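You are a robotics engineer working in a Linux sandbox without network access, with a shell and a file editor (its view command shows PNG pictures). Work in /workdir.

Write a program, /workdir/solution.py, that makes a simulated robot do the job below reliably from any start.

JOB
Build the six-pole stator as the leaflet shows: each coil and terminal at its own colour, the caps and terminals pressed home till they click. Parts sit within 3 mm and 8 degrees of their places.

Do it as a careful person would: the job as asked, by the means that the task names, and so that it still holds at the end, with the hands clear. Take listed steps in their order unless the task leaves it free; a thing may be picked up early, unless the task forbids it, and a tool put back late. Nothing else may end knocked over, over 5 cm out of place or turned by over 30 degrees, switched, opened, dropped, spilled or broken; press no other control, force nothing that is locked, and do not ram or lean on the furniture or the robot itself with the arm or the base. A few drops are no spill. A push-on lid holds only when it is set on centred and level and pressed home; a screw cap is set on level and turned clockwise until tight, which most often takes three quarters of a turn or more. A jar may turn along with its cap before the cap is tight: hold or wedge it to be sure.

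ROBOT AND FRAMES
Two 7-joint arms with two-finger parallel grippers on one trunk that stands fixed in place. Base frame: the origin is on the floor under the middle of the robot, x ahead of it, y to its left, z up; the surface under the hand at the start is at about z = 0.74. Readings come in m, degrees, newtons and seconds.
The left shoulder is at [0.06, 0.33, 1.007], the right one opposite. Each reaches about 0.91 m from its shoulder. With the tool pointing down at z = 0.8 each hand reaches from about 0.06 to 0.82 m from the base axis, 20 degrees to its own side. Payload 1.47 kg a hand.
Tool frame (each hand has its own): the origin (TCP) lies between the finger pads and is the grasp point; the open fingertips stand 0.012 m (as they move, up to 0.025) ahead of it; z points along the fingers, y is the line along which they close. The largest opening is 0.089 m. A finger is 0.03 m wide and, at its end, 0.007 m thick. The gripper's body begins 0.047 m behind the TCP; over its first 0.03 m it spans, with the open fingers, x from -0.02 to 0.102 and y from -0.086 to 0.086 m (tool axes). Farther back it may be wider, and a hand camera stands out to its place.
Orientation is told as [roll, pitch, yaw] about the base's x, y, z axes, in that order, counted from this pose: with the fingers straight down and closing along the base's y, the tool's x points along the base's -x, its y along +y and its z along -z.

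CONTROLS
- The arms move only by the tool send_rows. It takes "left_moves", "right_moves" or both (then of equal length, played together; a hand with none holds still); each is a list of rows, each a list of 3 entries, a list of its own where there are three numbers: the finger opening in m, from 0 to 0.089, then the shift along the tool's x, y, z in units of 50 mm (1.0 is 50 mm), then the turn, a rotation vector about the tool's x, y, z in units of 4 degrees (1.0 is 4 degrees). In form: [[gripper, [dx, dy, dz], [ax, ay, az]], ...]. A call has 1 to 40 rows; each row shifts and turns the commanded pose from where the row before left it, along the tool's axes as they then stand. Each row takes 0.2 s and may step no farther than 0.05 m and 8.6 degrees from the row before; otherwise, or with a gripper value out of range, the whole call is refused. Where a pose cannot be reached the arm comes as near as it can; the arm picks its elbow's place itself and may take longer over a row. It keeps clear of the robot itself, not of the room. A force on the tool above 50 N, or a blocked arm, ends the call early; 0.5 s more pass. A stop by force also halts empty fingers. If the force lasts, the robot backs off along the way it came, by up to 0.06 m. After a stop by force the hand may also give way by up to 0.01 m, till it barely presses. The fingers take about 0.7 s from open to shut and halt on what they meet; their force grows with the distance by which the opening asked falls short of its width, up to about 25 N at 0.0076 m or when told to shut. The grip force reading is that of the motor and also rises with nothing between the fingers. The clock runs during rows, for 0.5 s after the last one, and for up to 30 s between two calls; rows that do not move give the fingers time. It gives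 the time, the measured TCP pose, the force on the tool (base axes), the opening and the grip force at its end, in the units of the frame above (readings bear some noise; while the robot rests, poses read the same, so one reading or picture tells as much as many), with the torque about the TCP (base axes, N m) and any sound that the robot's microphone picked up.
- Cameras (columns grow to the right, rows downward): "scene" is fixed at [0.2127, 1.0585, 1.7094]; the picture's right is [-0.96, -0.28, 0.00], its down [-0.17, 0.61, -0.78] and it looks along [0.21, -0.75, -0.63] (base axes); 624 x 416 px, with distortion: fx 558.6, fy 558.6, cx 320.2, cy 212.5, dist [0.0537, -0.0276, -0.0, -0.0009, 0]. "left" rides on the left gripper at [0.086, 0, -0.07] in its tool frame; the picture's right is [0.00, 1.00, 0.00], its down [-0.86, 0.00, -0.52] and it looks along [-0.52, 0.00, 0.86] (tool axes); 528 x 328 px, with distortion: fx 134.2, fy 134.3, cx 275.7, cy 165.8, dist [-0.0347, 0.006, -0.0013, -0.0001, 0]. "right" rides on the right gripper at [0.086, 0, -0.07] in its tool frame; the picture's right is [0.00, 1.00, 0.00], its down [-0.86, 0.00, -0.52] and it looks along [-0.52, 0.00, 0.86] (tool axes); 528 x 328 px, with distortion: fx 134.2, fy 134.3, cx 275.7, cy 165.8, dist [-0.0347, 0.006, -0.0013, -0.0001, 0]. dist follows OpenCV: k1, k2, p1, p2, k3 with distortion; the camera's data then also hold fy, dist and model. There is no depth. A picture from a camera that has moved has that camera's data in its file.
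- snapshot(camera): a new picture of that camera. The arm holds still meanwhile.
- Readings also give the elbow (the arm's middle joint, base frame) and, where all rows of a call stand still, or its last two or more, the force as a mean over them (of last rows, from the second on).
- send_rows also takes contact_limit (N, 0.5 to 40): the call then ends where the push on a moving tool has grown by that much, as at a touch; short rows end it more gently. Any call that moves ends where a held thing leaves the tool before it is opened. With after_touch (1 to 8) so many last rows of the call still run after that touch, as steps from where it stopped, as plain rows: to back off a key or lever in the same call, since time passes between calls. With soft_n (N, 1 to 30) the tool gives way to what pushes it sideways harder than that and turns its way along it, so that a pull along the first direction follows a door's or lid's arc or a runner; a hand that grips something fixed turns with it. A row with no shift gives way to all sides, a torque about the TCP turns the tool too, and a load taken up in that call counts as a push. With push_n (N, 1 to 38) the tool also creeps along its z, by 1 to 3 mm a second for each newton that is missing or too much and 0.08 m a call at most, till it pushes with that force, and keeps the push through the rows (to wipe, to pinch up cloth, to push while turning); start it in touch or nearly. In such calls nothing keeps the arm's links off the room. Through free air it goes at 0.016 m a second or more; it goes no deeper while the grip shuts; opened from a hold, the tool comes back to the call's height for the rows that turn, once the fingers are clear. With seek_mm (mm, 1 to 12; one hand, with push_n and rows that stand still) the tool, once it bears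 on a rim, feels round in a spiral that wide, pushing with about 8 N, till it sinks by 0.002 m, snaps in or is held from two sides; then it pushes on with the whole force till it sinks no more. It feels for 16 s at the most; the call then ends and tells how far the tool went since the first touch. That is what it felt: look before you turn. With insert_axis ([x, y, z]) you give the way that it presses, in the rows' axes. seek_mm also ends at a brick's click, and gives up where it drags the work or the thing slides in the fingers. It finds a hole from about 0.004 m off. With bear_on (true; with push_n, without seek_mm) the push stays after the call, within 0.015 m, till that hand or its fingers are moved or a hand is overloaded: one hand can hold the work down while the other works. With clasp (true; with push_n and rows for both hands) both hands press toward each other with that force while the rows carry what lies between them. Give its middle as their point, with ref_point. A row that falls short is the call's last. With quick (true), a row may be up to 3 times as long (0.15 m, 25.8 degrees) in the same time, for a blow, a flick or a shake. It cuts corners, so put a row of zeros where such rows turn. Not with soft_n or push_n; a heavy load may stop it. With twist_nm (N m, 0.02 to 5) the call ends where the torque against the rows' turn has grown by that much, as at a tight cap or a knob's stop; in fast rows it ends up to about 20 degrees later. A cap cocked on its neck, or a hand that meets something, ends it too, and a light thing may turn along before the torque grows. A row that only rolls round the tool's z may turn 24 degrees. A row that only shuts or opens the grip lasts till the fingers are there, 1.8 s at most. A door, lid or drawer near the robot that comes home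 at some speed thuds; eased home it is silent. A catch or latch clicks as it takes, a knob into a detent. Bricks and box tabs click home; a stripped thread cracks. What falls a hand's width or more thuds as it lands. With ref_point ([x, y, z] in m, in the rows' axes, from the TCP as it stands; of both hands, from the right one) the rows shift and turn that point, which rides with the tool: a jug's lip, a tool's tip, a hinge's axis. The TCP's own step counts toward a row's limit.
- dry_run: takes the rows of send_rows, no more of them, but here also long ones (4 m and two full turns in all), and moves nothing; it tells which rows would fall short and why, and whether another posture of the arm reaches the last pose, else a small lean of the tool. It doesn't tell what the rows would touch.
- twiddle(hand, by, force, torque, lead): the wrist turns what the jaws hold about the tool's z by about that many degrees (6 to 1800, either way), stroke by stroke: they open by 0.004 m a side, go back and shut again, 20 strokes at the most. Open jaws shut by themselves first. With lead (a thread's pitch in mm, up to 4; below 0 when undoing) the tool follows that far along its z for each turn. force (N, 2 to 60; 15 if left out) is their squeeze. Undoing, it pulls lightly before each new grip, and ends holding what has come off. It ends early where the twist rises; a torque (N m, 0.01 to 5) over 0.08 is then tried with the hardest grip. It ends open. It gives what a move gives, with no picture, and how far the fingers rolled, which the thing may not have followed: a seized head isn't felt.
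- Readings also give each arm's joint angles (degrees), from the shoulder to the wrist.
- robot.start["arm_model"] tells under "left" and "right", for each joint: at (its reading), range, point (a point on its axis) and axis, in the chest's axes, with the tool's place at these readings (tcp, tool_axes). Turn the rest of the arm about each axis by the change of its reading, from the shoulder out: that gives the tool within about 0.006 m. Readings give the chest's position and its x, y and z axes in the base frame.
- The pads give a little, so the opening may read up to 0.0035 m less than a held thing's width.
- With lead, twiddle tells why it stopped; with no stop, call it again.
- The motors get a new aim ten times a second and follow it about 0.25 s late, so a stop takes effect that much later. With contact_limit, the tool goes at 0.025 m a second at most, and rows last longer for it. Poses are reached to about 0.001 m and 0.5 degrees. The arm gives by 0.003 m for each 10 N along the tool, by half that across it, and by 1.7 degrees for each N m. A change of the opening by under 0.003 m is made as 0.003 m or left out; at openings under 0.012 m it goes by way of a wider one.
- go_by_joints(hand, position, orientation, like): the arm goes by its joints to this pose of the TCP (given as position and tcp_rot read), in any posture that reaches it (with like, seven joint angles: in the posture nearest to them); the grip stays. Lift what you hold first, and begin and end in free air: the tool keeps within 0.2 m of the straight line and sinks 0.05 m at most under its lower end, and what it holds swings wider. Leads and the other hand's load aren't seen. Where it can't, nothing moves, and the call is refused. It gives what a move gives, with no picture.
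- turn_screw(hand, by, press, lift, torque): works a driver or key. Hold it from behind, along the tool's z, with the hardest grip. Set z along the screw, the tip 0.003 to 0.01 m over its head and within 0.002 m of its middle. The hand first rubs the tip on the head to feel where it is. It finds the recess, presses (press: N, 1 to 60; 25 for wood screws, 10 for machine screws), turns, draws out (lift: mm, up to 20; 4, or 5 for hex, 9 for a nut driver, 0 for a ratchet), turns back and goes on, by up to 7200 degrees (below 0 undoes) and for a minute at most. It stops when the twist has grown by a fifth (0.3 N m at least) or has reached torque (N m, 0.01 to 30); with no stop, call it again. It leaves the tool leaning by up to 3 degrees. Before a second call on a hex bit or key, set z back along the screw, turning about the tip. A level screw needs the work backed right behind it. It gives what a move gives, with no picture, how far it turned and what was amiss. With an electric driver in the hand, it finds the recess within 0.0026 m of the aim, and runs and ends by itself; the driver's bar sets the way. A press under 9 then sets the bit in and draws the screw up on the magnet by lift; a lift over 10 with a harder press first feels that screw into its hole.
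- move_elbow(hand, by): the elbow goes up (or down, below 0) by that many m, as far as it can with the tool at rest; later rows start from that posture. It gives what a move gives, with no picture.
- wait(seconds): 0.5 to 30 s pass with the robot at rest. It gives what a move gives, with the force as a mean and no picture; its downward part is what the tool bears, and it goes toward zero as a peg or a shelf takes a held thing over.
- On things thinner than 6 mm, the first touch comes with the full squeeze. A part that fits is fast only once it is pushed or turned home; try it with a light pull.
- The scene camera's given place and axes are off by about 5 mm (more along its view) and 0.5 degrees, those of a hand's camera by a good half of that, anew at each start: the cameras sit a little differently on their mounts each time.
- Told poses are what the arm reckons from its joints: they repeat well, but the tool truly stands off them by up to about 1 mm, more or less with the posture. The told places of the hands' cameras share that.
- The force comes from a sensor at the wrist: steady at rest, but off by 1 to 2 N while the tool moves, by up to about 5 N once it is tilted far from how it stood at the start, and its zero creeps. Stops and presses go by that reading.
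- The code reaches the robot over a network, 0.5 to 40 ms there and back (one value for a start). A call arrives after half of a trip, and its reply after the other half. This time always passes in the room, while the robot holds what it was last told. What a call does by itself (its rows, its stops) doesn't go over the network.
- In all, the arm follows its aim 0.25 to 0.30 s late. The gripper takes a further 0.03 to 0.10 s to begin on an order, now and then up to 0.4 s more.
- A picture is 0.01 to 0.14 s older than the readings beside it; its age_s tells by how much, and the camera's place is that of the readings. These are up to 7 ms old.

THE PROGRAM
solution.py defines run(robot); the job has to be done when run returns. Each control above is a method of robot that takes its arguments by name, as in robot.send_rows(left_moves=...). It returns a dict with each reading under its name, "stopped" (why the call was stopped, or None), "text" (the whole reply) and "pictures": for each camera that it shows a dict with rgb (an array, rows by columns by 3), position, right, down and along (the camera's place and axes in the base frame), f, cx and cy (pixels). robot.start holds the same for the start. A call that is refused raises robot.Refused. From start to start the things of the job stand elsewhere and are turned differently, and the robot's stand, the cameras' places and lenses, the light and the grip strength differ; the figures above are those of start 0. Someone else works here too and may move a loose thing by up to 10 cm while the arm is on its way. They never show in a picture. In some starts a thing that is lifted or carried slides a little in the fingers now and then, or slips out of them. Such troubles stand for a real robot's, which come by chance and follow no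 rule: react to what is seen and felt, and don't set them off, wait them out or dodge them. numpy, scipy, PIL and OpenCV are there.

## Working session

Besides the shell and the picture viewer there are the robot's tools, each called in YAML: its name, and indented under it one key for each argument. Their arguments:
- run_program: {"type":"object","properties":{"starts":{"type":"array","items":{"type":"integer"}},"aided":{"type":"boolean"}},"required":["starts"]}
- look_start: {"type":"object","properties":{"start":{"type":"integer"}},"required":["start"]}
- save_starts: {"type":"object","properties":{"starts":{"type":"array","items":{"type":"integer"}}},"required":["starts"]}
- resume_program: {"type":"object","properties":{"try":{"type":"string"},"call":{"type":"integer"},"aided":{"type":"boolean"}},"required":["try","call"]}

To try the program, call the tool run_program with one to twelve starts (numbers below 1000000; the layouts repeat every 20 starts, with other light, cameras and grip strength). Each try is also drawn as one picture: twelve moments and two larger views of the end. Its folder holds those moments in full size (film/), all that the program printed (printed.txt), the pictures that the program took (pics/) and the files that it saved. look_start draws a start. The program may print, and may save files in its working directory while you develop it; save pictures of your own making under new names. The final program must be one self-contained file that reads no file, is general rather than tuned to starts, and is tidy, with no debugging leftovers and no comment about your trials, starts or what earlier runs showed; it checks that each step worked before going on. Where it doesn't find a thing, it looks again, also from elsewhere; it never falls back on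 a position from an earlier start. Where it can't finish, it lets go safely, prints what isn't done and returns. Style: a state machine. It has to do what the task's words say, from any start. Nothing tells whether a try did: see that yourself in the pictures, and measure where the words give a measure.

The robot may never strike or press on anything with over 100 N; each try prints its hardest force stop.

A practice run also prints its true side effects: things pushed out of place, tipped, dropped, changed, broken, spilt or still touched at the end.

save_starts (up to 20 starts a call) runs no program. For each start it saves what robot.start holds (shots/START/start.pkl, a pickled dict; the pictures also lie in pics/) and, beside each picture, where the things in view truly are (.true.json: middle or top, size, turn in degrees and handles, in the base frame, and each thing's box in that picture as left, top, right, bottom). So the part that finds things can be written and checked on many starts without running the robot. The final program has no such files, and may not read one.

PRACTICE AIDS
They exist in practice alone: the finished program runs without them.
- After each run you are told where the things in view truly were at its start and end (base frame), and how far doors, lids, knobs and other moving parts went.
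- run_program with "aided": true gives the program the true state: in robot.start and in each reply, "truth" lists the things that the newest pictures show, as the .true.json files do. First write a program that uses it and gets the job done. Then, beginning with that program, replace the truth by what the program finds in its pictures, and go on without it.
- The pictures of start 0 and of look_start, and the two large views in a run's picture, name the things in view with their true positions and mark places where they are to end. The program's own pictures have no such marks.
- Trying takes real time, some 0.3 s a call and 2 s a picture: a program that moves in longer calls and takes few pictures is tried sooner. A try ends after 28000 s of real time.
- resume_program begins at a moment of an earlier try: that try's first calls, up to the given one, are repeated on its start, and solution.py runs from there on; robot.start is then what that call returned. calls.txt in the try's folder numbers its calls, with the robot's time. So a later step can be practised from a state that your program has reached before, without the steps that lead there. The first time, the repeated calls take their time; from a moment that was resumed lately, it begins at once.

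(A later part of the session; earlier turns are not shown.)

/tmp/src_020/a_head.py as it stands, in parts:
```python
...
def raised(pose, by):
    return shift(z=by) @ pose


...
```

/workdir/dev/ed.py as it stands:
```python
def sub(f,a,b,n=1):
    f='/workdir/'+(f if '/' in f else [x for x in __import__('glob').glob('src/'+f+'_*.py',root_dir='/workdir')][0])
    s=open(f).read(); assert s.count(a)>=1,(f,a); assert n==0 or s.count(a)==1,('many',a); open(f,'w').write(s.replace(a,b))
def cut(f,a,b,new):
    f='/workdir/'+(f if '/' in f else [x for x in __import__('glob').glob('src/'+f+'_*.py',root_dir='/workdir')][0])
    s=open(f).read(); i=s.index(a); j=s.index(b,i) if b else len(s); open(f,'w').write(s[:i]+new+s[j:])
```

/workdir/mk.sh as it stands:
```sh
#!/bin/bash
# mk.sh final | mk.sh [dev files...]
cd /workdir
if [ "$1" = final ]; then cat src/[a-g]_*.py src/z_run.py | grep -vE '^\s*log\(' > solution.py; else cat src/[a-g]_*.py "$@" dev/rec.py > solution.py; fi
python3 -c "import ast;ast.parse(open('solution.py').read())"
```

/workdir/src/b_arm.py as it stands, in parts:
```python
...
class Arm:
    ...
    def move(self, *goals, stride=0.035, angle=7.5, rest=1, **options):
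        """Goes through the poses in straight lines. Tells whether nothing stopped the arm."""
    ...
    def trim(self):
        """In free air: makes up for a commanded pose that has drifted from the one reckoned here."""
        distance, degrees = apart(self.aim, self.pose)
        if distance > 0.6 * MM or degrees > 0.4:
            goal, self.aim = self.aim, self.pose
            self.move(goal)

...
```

```bash
cd /workdir; cat src/g_build.py src/z_run.py
```

```text
# ------------------------------------------------------------------ the job

ON_TABLE = freedom([5, 5, 0.001], [0.001, 0.001, 20])
ASKEW = freedom([5, 5, 2.5], [4, 4, 20])
IN_FINGERS = freedom([2, 1.5, 3], [2, 3, 3])
AS_SEEN_NOW = freedom([1.5, 1.5, 0.3], [0.01, 0.01, 0.3])
ALL_THINGS = [(kind, '') for kind in FIXTURES] + [(step.kind, step.colour) for steps in ORDER for step in steps]

# Where a hand looks from, beside the housing on its own side: ahead, outward, height, and its turn.
LOOKOUTS = ((0.1, 0.15, 0.97, 0), (0.12, 0.4, 0.97, 30), (-0.1, 0.42, 0.97, 50), (-0.02, 0.28, 0.95, 180),
            (0.0, 0.02, 0.9, 180), (0.0, 0.02, 0.9, 90), (-0.02, 0.0, 0.9, 0), (0.0, 0.0, 0.9, -90))

# Offsets in mm along and across the pads from where the pictures put a seat, in the order in which they are tried.
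PECKS = sorted(itertools.product(np.arange(-3.7, 3, 1.1), np.arange(-1.6, 1.7, 0.8)),
               key=lambda offset: np.hypot(offset[0] + 0.35, 1.7 * offset[1]))[:19]
# The pads centre what they hold, so an offset that a picture shows between them is partly the camera's own error.
# A terminal's socket is measured from just as near, and there the error cancels.
PADS, CAMERA_SHARE = np.array([0, 0, 0.02]), np.array([0.3, 0.85, 0])
PRESS_FORCES = (12, 18, 24, 31, 38, 43, 47)
MOST_TRIES = 20


def looking_down(x, y, z, yaw):
    return tool_pose([x, y, z], [0, 0, yaw])


class Builder:
    """The state machine. Each state is a method that returns the next one."""

    def __init__(self, robot):
        self.robot, self.sounds = robot, Counter()
        self.arms = [Arm(robot, side, self.sounds) for side in ('left', 'right')]
        self.cameras = {arm: Camera(robot.start['pictures'][arm.side], arm.pose) for arm in self.arms}
        self.arm = None
        self.mat, self.things, self.lost = np.array(BENCH), [], []
        self.seated, self.unclicked, self.loosened = {}, set(), []
        self.move, self.origin, self.held = None, None, None
        self.tries, self.setbacks = Counter(), []

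    def run(self):
        state = self.survey
        while state:
            try:
                state = state()
            except self.robot.Refused:
                state = self.recover if self.may_try('recover') else self.report

    # -------------------------------------------------------------- helpers

    @property
    def planner(self):
        return Planner(self.arms, self.things, self.mat, self.arm, self.setbacks)

    def one(self, kind):
        return next((thing for thing in self.things if thing.kind == kind), None)

    def others(self, *things):
        return [thing for thing in self.things if thing not in things]

    def loose_parts(self):
        return [thing for thing in self.others(*(move.part for move in self.seated.values())) if thing.kind not in FIXTURES]

    def missing(self):
        return list((Counter(ALL_THINGS) - Counter((thing.kind, thing.colour) for thing in self.things)).elements())

    def open_steps(self):
        """What is left of the leaflet's present step."""
        return next(filter(None, ([step for step in steps if step not in self.seated] for steps in ORDER)), [])

    def may_try(self, what):
        """Counts one more try at the present step. Tells whether there have been few enough."""
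        self.tries[what] += 1
        return self.tries[what] <= MOST_TRIES

    def forget(self, thing):
        self.things = self.others(thing)
        self.lost.append(thing)

    def holding(self):
        return self.arm.width > 3 * MM

    def holding_well(self):
        """Whether the fingers stand as far apart as planned. That matters less on the way to the mat."""
        slack = 0 if self.move.step else 5 * MM
        return self.holding() and -5 * MM - slack < self.arm.width - self.move.grasp.width < 3 * MM + slack

    def look(self):
        picture = self.robot.snapshot(camera=self.arm.side)['pictures'][self.arm.side]
        return View(self.cameras[self.arm], picture, self.arm.width)

    def travel(self, goal, load=None):
        """Takes the working hand over all things to the pose. Tells whether it got there."""
        arm = self.arm
        *way, goal = self.planner.route(arm, goal, load)
        if not arm.move(*way):
            return False
        if arm.short() or arm.wound_up():
            above, arm.aim = self.planner.within_reach(arm, at_height(way[-1], max(way[-1][2, 3], TABLE + 0.2))), arm.pose
            if not arm.move(at_height(arm.aim, max(arm.aim[2, 3], above[2, 3]))):
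                return False
            arm.jump(above)
            if not arm.move(*self.planner.route(arm, goal, load)[:-1]) or arm.short():
                arm.aim = arm.pose
                return False
        if apart(arm.aim, goal)[0] > MM and not arm.feel(goal, 8, 0.005):
            return False
        arm.trim()
        return not arm.stopped

    def park(self):
        outward = self.arm.chain.outward
        self.travel(looking_down(0.32, 0.56 * outward, 1.04, 45 * outward))
        self.arm = None

    def use(self, arm):
        if self.arm not in (None, arm):
            self.park()
        self.arm = arm

    def look_from(self, x, y, z, yaw):
        self.arm.opening = OPEN
        self.travel(self.planner.within_reach(self.arm, looking_down(x, y, z, yaw)))
        return self.look()

    def add(self, views, fallen):
        """Looks for the missing things in the pictures."""
        found = find(views, self.missing(), self.things, self.mat, fallen)
        self.things += found
        for thing in found:
            best = sorted(views, key=lambda view: -view.rewards_of(thing.shape, thing.pose[None], 5)[1].sum())[:5]
            thing.views = best if fallen or self.play_of(thing) is ASKEW else []
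            share = refine(best, thing, self.others(thing), self.play_of(thing))
            log('    added', fmt(thing), round(share, 2))
            if fallen and share < (0.42 if thing.kind == 'cap' else 0.2):
                self.things.remove(thing)

    def play_of(self, thing):
        """How far a resting thing may be from its reckoned pose."""
        if is_upright(thing.pose) and is_square(thing.pose):
            return ON_TABLE
        propped = distance_to(thing, self.others(thing)) < 0
        return ON_TABLE if thing.kind in ROUND and is_square(thing.pose) and not propped else ASKEW

    def forget_moved(self, views):
        """Forgets the loose parts that the pictures no longer show in their places. Tells whether there were any."""
        gone = []
        for thing in self.loose_parts():
            near = [view for view in views if np.linalg.norm(view.pose[:3, 3] - thing.centre) < 0.33]
            for view in near:
                view.hide_behind(self.others(thing))
            merit, area = quality(near, thing) if near else (0, 0)
            if merit < 0 and area > 30:
                gone.append(thing)
                log('   gone', fmt(thing), merit, area)
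        for thing in gone:
            self.forget(thing)
        return bool(gone)

    def seat_seen(self, view, part, step):
        """The pose of the part's seat as this picture shows it."""
        base = self.one(SEATS[part.kind].base)
        reckoned = base.pose
        best_fit([view], base, [reckoned @ place for place in NEARBY], reckoned, AS_SEEN_NOW, [*self.others(part), part])
        log('  base', (base.pose - reckoned)[:3, 3] * 1e3, fmt(base))
        seat, base.pose = seat_pose(step, base), reckoned
        return unrolled(seat, part.pose) if part.kind in ROUND else seat

    # -------------------------------------------------------------- states: getting to know the bench

    def survey(self):
        """Finds the housing, measures each camera's mount on it, and then finds all the other things."""
        left, right = self.arms
        self.use(right)
        views = [View(self.cameras[arm], self.robot.start['pictures'][arm.side], arm.width) for arm in self.arms]
        for arm in (left, right):
            self.use(arm)
            outward = arm.chain.outward
            own = [self.look_from(0.38, 0.13 * outward, 0.97, 5 * outward)]
            for x, y, yaw in ((0.46, 0, 0), (0.42, 0.3, -30), (0.42, -0.05, -40), (0.4, 0.1, 180)):
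                if not (self.one('housing') and self.one('leaflet')):
                    own.append(self.look_from(x, y * outward, 1.0, yaw * outward))
                    wanted = [(kind, '') for kind in ('housing', 'leaflet') if not self.one(kind)]
                    self.things += find(views + own, wanted, self.things, find_mat(views + own))
            housing = self.one('housing')
            if housing is None:
                return self.finish
            x, y = housing.pose[:2, 3]
            own += [self.look_from(x + ahead, y + aside * outward, z, yaw * outward) for ahead, aside, z, yaw in LOOKOUTS]
            housing.pose = climb(own, housing.shape, housing.pose, ON_TABLE, every=10)
            for reaches in ((6, 5, 4, 3, 2), (3, 2, 1.5, 1.2)):
                adjust(own, [(housing, housing.pose, ON_TABLE * 2)], reaches=reaches, mounts=True)
                refine(own, housing, [], ON_TABLE)
            views += own
        views = views[2:]
        self.mat = find_mat(views)
        self.things = [housing]
        self.add(views, False)
        return self.choose

    def search(self):
        """Looks for missing things from several sides: where they were last, and then all over the mat."""
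        if not self.may_try('search'):
            return self.finish
        sought = {(thing.kind, thing.colour) for thing in self.lost + self.open_steps()}
        twist, (x, y) = 23 * (self.tries['search'] - 1), self.one('housing').pose[:2, 3]
        rounds = [[(*thing.centre[:2], 0.92, twist + yaw) for yaw in (0, 90, 180, 270)] for thing in self.lost[-2:]]
        sides = [[(x + ahead, y + aside * outward, z, twist + yaw * outward) for ahead, aside, z, yaw in LOOKOUTS[:6]] for outward in (1, -1)]
        rounds += sorted(sides, key=lambda poses: abs(poses[0][1] - (rounds or sides)[0][0][1]))
        views = []
        for poses in rounds:
            distances = {arm: np.linalg.norm(arm.chain.shoulder[:2] - poses[1][:2]) for arm in self.arms}
            if distances.get(self.arm, 1) > 0.62:
                self.use(min(distances, key=distances.get))
            views += [self.look_from(*pose) for pose in poses]
            self.forget_moved(views)
            self.add(views, True)
            if sought.isdisjoint(self.missing()):
                break
        self.lost = []
        return self.choose

    # -------------------------------------------------------------- states: fetching a part

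    def choose(self):
        """Plans the next move for the leaflet's next step."""
        steps = self.open_steps()
        if self.sounds['pop'] or not (steps or self.loosened):
            return self.inspect
        if self.loosened:
            self.move, self.sounds['click'] = self.seated[self.loosened[0]], 0
            return self.press
        self.move = self.planner.plan(self.loose_parts(), steps)
        if self.move is None:
            for part in self.loose_parts():
                if (part.kind, part.colour) == (steps[0].kind, steps[0].colour):
                    log('  NONE', fmt(part))
                    self.forget(part)
            return self.search
        if not self.may_try('move'):
            return self.finish
        self.use(self.move.arm)
        log('  plan', fmt(self.move.part), self.move.arm.side, self.move.step, 'cost', round(self.move.cost, 1), 'pick', tool_angles(self.move.part.pose @ self.move.grasp.tool), 'goal', self.move.goal[:3, 3] * 1e3, tool_angles(self.move.goal @ self.move.grasp.tool))
        return self.approach

    def approach(self):
        """Goes to the part, and checks on the way that it and its neighbours still are where they were."""
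        arm, part, planned = self.arm, self.move.part, self.move.part.pose
        tool = planned @ self.move.grasp.tool
        arm.opening = self.move.opening
        if not self.travel(raised(backed(tool, 0.04), 0.055)):
            self.setbacks.append((arm, tool, 6))
            return self.choose
        views = [self.look()]
        if self.forget_moved(views):
            return self.search
        arm.feel(backed(tool, 0.04), 6, 0.005)
        views.append(self.look())
        share = refine(views + part.views, part, self.others(part), self.play_of(part))
        part.views = part.views and (views + part.views)[:9]
        log('  seen', fmt(part), share, quality(views, part), np.array(apart(planned, part.pose)) * (1e3, 1))
        if share < 0.3 or quality(views, part)[0] < 0.2:
            self.forget(part)
            return self.search
        if part.kind in ROUND:
            part.pose = unrolled(part.pose, planned)
        return self.grasp if all(np.less(apart(planned, part.pose), (4 * MM, 7))) else self.choose

    def grasp(self):
        """Comes down on the part, shuts the fingers and measures how the part sits in them."""
        arm, part, grasp = self.arm, self.move.part, self.move.grasp
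        tool = part.pose @ grasp.tool
        spare = max(0, TABLE + 5 * MM - apply(tool, hand_shape(round(grasp.width / MM)).corners)[:, 2].min())
        if arm.feel(raised(backed(tool, 0.025), spare), 6, 0.005):
            arm.trim()
            if arm.feel(raised(tool, spare), 5, 0.004):
                arm.feel(tool, 2.5, 0.001)
                arm.grip(0)
        if arm.opening > 0 or not self.holding_well():
            return self.let_be
        view, self.origin = self.look(), part.pose
        poses = [at_height(view.tool @ shift(y=y * MM) @ inverse(grasp.tool), part.pose[2, 3]) for y in (0, -1.5, 1.5)]
        share = best_fit([view], part, poses, shift(*part.centre), freedom([1.5, 1.5, 0.2], [0.5, 0.5, 2]), self.others(part))
        self.held, self.things = inverse(view.tool) @ part.pose, self.others(part)
        log('  held', share, quality([view], part), off_nominal(self))
        if part.kind != 'terminal':
            self.held = shift(*(PADS - apply(self.held @ grasp.tool, PADS)) * CAMERA_SHARE) @ self.held
        if arm.feel(raised(arm.aim, 0.02), 25, 0.005):
            return self.carry
        if self.holding():
            return self.let_be
        self.setbacks.append((arm, tool, 2))
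        return self.dropped

    def let_be(self):
        """The part can't be taken in this way, or isn't where it seemed to be."""
        arm, move = self.arm, self.move
        self.setbacks.append((arm, move.part.pose @ move.grasp.tool, 5))
        arm.grip(max(move.opening, arm.width + 4 * MM))
        arm.move(backed(arm.aim, 0.04), stride=0.01)
        self.held = None
        self.forget(move.part)
        return self.search

    def carry(self):
        """Takes the part to just above its goal."""
        arm, move = self.arm, self.move
        tool = move.goal @ inverse(self.held)
        hover = raised(tool, SEATS[move.part.kind].hover * MM if move.step else 0.015)
        self.travel(hover, apply(self.held, move.part.shape.corners))
        if not self.holding():
            return self.dropped
        if all(np.less(apart(arm.pose, hover), (8 * MM, 4))):
            return self.set_down if not move.step else self.align if self.holding_well() else self.put_back
        return self.set_down if move.goal is self.origin else self.put_back

    def dropped(self):
        """The part has left the fingers."""
        self.move.part.pose, self.held = self.arm.pose @ self.held, None
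        self.forget(self.move.part)
        self.arm.move(raised(self.arm.aim, 0.03), stride=0.01)
        return self.search

    def put_back(self):
        """The part can't be fitted as it is held: it goes back to where it lay, to be taken anew."""
        self.setbacks.append((self.arm, self.move.goal @ self.move.grasp.tool, 2))
        self.move = self.move._replace(goal=self.origin, step=None)
        return self.carry

    def set_down(self):
        """Lowers the part till it stands."""
        arm = self.arm
        height = (self.move.goal @ inverse(self.held))[2, 3]
        if arm.feel(at_height(arm.aim, height + 0.01), 4, 0.004):
            arm.feel(at_height(arm.aim, height - 1.5 * MM), 3, 0.0015)
        return self.release if self.holding() else self.dropped

    def release(self):
        """Opens the fingers and draws the hand back."""
        arm, move, part = self.arm, self.move, self.move.part
        arm.grip(max(arm.width + (4.5 if move.step else 10) * MM, 0.0125))
        part.pose, part.views, self.held = arm.pose @ self.held, [], None
        if not move.step:
            part.pose = shift(*(part.centre - apply(move.goal, part.shape.centre))[:2]) @ move.goal
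        self.things.append(part)
        arm.move(backed(arm.aim, 0.025), raised(backed(arm.aim, 0.04), 0.015), stride=0.01)
        return self.check if move.step else self.choose

    # -------------------------------------------------------------- states: fitting it

    def align(self):
        """Measures where the seat is. The ring, which may yield in the fingers, is measured in the same picture."""
        part, view = self.move.part, self.look()
        part.pose = view.tool @ self.held
        if part.kind == 'ring':
            pads = view.tool @ shift(z=0.02)
            poses = [pads @ shift(0, y * MM, z * MM) @ turn('z', yaw) @ inverse(pads) @ grip
                     for grip in (part.pose, view.tool @ inverse(self.move.grasp.tool))
                     for y, z, yaw in itertools.product((0, -2.7, 2.7), (-1, 3), (0, -3, 3))]
            best_fit([view], part, poses, pads, IN_FINGERS, self.things)
            share = fit_ring([view], part, pads, IN_FINGERS, self.things)
            self.held = inverse(view.tool) @ part.pose
            log('  tight', share, off_nominal(self))
            if share < 0.5:
                return self.put_back
        self.move = self.move._replace(goal=self.seat_seen(view, part, self.move.step))
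        return self.insert

    def insert(self):
        """Lowers the part into its seat by feel, trying beside the seat if it is held up."""
        arm, kind, goal = self.arm, self.move.part.kind, self.move.goal
        seat, tool = SEATS[kind], goal @ inverse(self.held)
        across = unit(tool[:3, 1] * (1, 1, 0))
        ways, outward = np.c_[np.cross(UP, across), across] * MM, goal[:3, 0] * MM
        force, stride = (4 if kind == 'ring' else 7), (0.003 if kind in ('coil', 'wedge') else 0.0015)
        self.sounds['click'] = 0
        for offset in PECKS:
            wide, snug = (shift(*ways @ offset + outward * by) @ tool for by in (seat.wide, seat.snug))
            if arm.move(at_height(arm.aim, tool[2, 3] + seat.hover * MM), raised(wide, seat.hover * MM), stride=0.005):
                arm.trim()
                if arm.feel(raised(wide, seat.mouth * MM), 4, 0.003) and (seat.wide == seat.snug or arm.move(raised(snug, seat.mouth * MM))):
                    arm.feel(raised(snug, seat.lowest * MM), force, stride)
            log('  peck', tuple(np.round(offset, 1).tolist()), (arm.pose - snug)[:3, 3] * 1e3)
            if not self.holding():
                return self.dropped
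            if self.sounds['click']:
                return self.release
            if arm.pose[2, 3] - tool[2, 3] < seat.inside * MM:
                return self.rattle if kind in ROUND else self.release
        return self.put_back

    def rattle(self):
        """A small part that has slid in the fingers may have gone down beside its seat. Then nothing holds it from the side."""
        arm, lowest = self.arm, (self.move.goal @ inverse(self.held))[2, 3] + 1.5 * MM
        middle = at_height(arm.aim, max(arm.pose[2, 3], lowest))
        arm.move(middle)
        before = arm.pose
        arm.feel(middle @ shift(y=5 * MM), 4, 0.001)
        free = (inverse(before) @ arm.pose)[1, 3] > 3.4 * MM
        log('  rattle', (inverse(before) @ arm.pose)[:3, 3] * 1e3)
        arm.move(middle)
        return self.dropped if not self.holding() else self.put_back if free else self.release

    def check(self):
        """Looks whether the part stands in its seat, and how deep."""
        part, step = self.move.part, self.move.step
        self.arm.grip(0.06)
        view = self.look()
        seat = self.seat_seen(view, part, step)
        share = best_fit([view], part, [seat, at_height(seat, part.pose[2, 3])], seat, freedom([0.5, 0.5, 3], [1, 1, 2]),
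                         self.others(part), (4, 3, 2, 1.5, 1.2))
        proud = part.pose[2, 3] - seat[2, 3]
        log('  check', share, quality([view], part), (inverse(seat) @ part.pose)[:3, 3] * 1e3, np.degrees(rotvec(inverse(seat) @ part.pose)))
        if quality([view], part)[0] < 0:
            self.forget(part)
            return self.search
        if part.kind == 'ring':
            return self.note_seated if proud < 2.5 * MM else self.choose
        self.move, part.pose = self.move._replace(goal=seat), raised(seat, max(0, proud))
        return self.press if part.kind in ROUND or proud > 3.5 * MM else self.note_seated

    def press(self):
        """Presses the part home with the shut fingertips; one that has a catch, harder and harder till it clicks."""
        move, part = self.move, self.move.part
        arm, tool = self.planner.pressing(apply(move.goal, (0, 0, part.shape.corners[:, 2].max())))
        self.use(arm)
        arm.opening = 0
        if self.travel(raised(tool, part.pose[2, 3] - move.goal[2, 3] + 0.012)):
            arm.feel(raised(tool, -0.003), 3, 0.0015)
            for force in PRESS_FORCES if part.kind in ROUND else PRESS_FORCES[:1]:
                going = arm.push(force)
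                log('  press', force, (arm.pose - tool)[:3, 3] * 1e3, self.sounds['click'])
                if self.sounds['click'] or not going:
                    break
            arm.aim = arm.pose
        home = self.sounds['click'] or move.step in self.loosened if part.kind in ROUND else arm.pose[2, 3] - tool[2, 3] < 2 * MM
        arm.move(raised(arm.aim, 0.04), stride=0.005)
        arm.trim()
        self.tries['press'] += 1
        if not home and self.tries['press'] < 3:
            self.setbacks.append((arm, tool, 2))
            return self.check
        if not home:
            self.unclicked.add(move.step)
        return self.note_seated

    def note_seated(self):
        move = self.move
        move.part.pose = seat_pose(move.step, self.one(SEATS[move.step.kind].base))
        self.seated[move.step], self.tries, self.setbacks = move, Counter(), []
        self.loosened = [step for step in self.loosened if step != move.step]
        return self.choose

    # -------------------------------------------------------------- states: the end

    def inspect(self):
        """Looks the stator over from two sides. After a catch was heard to pop, all are pressed again."""
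        x, y = self.one('housing').pose[:2, 3]
        views = [self.look_from(x, y, 0.92, yaw) for yaw in (-130, 130)]
        for step, move in list(self.seated.items()):
            if step.kind in ROUND:
                for view in views:
                    view.hide_behind(self.others(move.part))
                log('  inspect', step, quality(views, move.part))
                if quality(views, move.part)[0] < 0:
                    self.forget(self.seated.pop(step).part)
        if self.sounds.pop('pop', 0):
            self.loosened = [step for step in self.seated if step.kind in ROUND]
        return self.search if self.lost else self.choose if self.open_steps() or self.loosened else self.finish

    def recover(self):
        """A call was refused. What the hand holds goes back to where it lay."""
        for arm in self.arms:
            arm.aim = arm.pose
        return self.put_back if self.held is not None else self.choose if self.one('housing') else self.survey

    def finish(self):
        if self.arm:
            self.park()
        return self.report

    def report(self):
        left = [step for steps in ORDER for step in steps if step not in self.seated or step in self.unclicked]
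        print('Not done: ' + ', '.join(f'{step.colour} {step.kind} at {step.angle} degrees'.strip() for step in left) if left else 'Done.')


def run(robot):
    Builder(robot).run()
```

```bash
cd /workdir; cat > /tmp/e1.py <<'EOF'
exec(open('/workdir/dev/ed.py').read())
sub('g',"arm.move(raised(arm.aim, 0.04), stride=0.005)\n        arm.trim()","arm.move(raised(arm.aim, 0.04), stride=0.015)\n        arm.trim()")
EOF
python3 /tmp/e1.py; ./mk.sh; cat dev/rec.py | head -80; cat dev/surv.py; ls runs | tail -20
```

```text
# ---- dev recorder
import pickle, time as _time, traceback
np.set_printoptions(precision=1,suppress=True,linewidth=190)
SHOTS=[]; STATE=['start']
def fmt(t):
    p=t.pose; tilt=np.degrees(np.arccos(np.clip(p[2,2],-1,1)))
    return f'{str(t):16s} {p[0,3]*1e3:7.1f} {p[1,3]*1e3:7.1f} {p[2,3]*1e3-740:5.1f} yaw {heading(p[:3,0]) if tilt<45 else heading(-p[:3,2]):6.1f} tilt {tilt:5.1f}'
LOG=open('log.txt','w')
def log(*a): print(*a,file=LOG,flush=True)
def off_nominal(b):
    d=b.held@b.move.grasp.tool; return (apply(d,(0,0,0.02))-(0,0,0.02))*1e3,np.degrees(rotvec(d))
class Spy:
    def __init__(s,robot): s.r=robot; s.start=robot.start; s.Refused=robot.Refused; s.last=robot.start; s.n=0
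    def snapshot(s,camera):
        r=s.r.snapshot(camera=camera); s.n+=1; b=s.b
        SHOTS.append(dict(tag=STATE[0],cam=camera,pic=r['pictures'][camera],truth=r.get('truth'),last={k:v for k,v in s.last.items() if k not in('pictures','truth')},
            error=b.cameras[b.arm].error.copy(),held=b.held,part=b.move and (b.move.part.kind,b.move.part.colour,b.move.part.pose,b.move.grasp.tool,b.move.goal,b.move.step and tuple(b.move.step)),things=[(t.kind,t.colour,t.pose.copy()) for t in b.things]))
        log(f'   [{s.n}] shot {len(SHOTS)-1}'); return r
    def __getattr__(s,name):
        f=getattr(s.r,name)
        def g(**k):
            s.n+=1
            try: r=f(**k)
            except s.Refused as e: log('REFUSED',name,e); raise
            if name=='dry_run': return r
            s.last=r; h=k.get('hand') or ('left' if 'left_moves' in k else 'right')
            ex=[l for l in r['text'].split('\n') if not l.startswith(('left_','right_','chest','time','stopped','left joints','right joints'))]
            log(f"   [{s.n}] {name[:4]} {h[0]} t{r['time']:.0f} n{len(k.get(h+'_moves',[]))}",np.array(r[h+'_position'])*1e3,r[h+'_tcp_rot'],'F',r[h+'_contact_force'],'w',round(r[h+'_width']*1e3,1),(r['stopped'] or '')[:60],*ex)
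            return r
        return g
def run(robot):
    pickle.dump({k:v for k,v in robot.start.items()},open('start.pkl','wb'))
    spy=Spy(robot); b=spy.b=Builder(spy); state=b.survey
    if 'prepare' in globals(): state=prepare(b) or state
    try:
        while state:
            STATE[0]=state.__name__; log('STATE',STATE[0],getattr(b,'move',None) and (str(b.move.part),b.move.step and b.move.step.angle)); t=_time.process_time(); state=state()
            if _time.process_time()-t>3: log('   cpu',round(_time.process_time()-t,1))
            if STATE[0] in('survey','search'):
                for t in b.things: log('  ',fmt(t))
                log('missing',b.missing(),b.mat.ravel()*1e3,[(c.error[:3]*1e3,np.degrees(c.error[3:])*10) for c in b.cameras.values()])
                if STATE[0]=='survey': pickle.dump(dict(things=[(t.kind,t.colour,t.pose) for t in b.things],mat=b.mat,errors={a.side:c.error for a,c in b.cameras.items()}),open('world.pkl','wb'))
    except Exception: log(traceback.format_exc()); print(traceback.format_exc()[-600:])
    pickle.dump(SHOTS,open('shots.pkl','wb'))
"""surv.py RUN...: replays the survey's last stage and compares with the recorded world"""
exec(open('/workdir/dev/lib.py').read())
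for run in sys.argv[1:]:
    S,cams=load(run); st=pickle.load(open(f'/workdir/runs/{run}/start.pkl','rb')); w=pickle.load(open(f'/workdir/runs/{run}/world.pkl','rb'))
    b=Builder(type('R',(),dict(start=st))); b.mat=w['mat']; W=[Thing(*t) for t in w['things']]; b.things=[t for t in W if t.kind=='housing']
    for h in cams: cams[h].error=w['errors'][h]
    views=[view(S,cams,i) for i,s in enumerate(S) if s['tag']=='survey']; t0=time.time(); b.add(views,False); bad=[]
    for t in W:
        d=[(np.linalg.norm(t.centre-o.centre),apart(unrolled(o.pose,t.pose) if t.kind in ROUND else o.pose,t.pose)[1]) for o in b.things if (o.kind,o.colour)==(t.kind,t.colour)]
        if not d or min(d)[0]>0.002 or min(d)[1]>5: bad.append((str(t),d and (round(min(d)[0]*1e3,1),round(min(d)[1]))))
    print(run,len(W),len(b.things),bad,f'{time.time()-t0:.0f}s',flush=True)
    b.arm=b.arms[1]; b.planner.plan(b.loose_parts(),b.open_steps())
022_start180
022_start181
022_start182
022_start183
022_start184
022_start185
022_start186
022_start187
022_start188
022_start189
022_start190
022_start191
023_start184
024_start184
025_start184
026_start184
027_start184
028_start184
029_start184
mock
```

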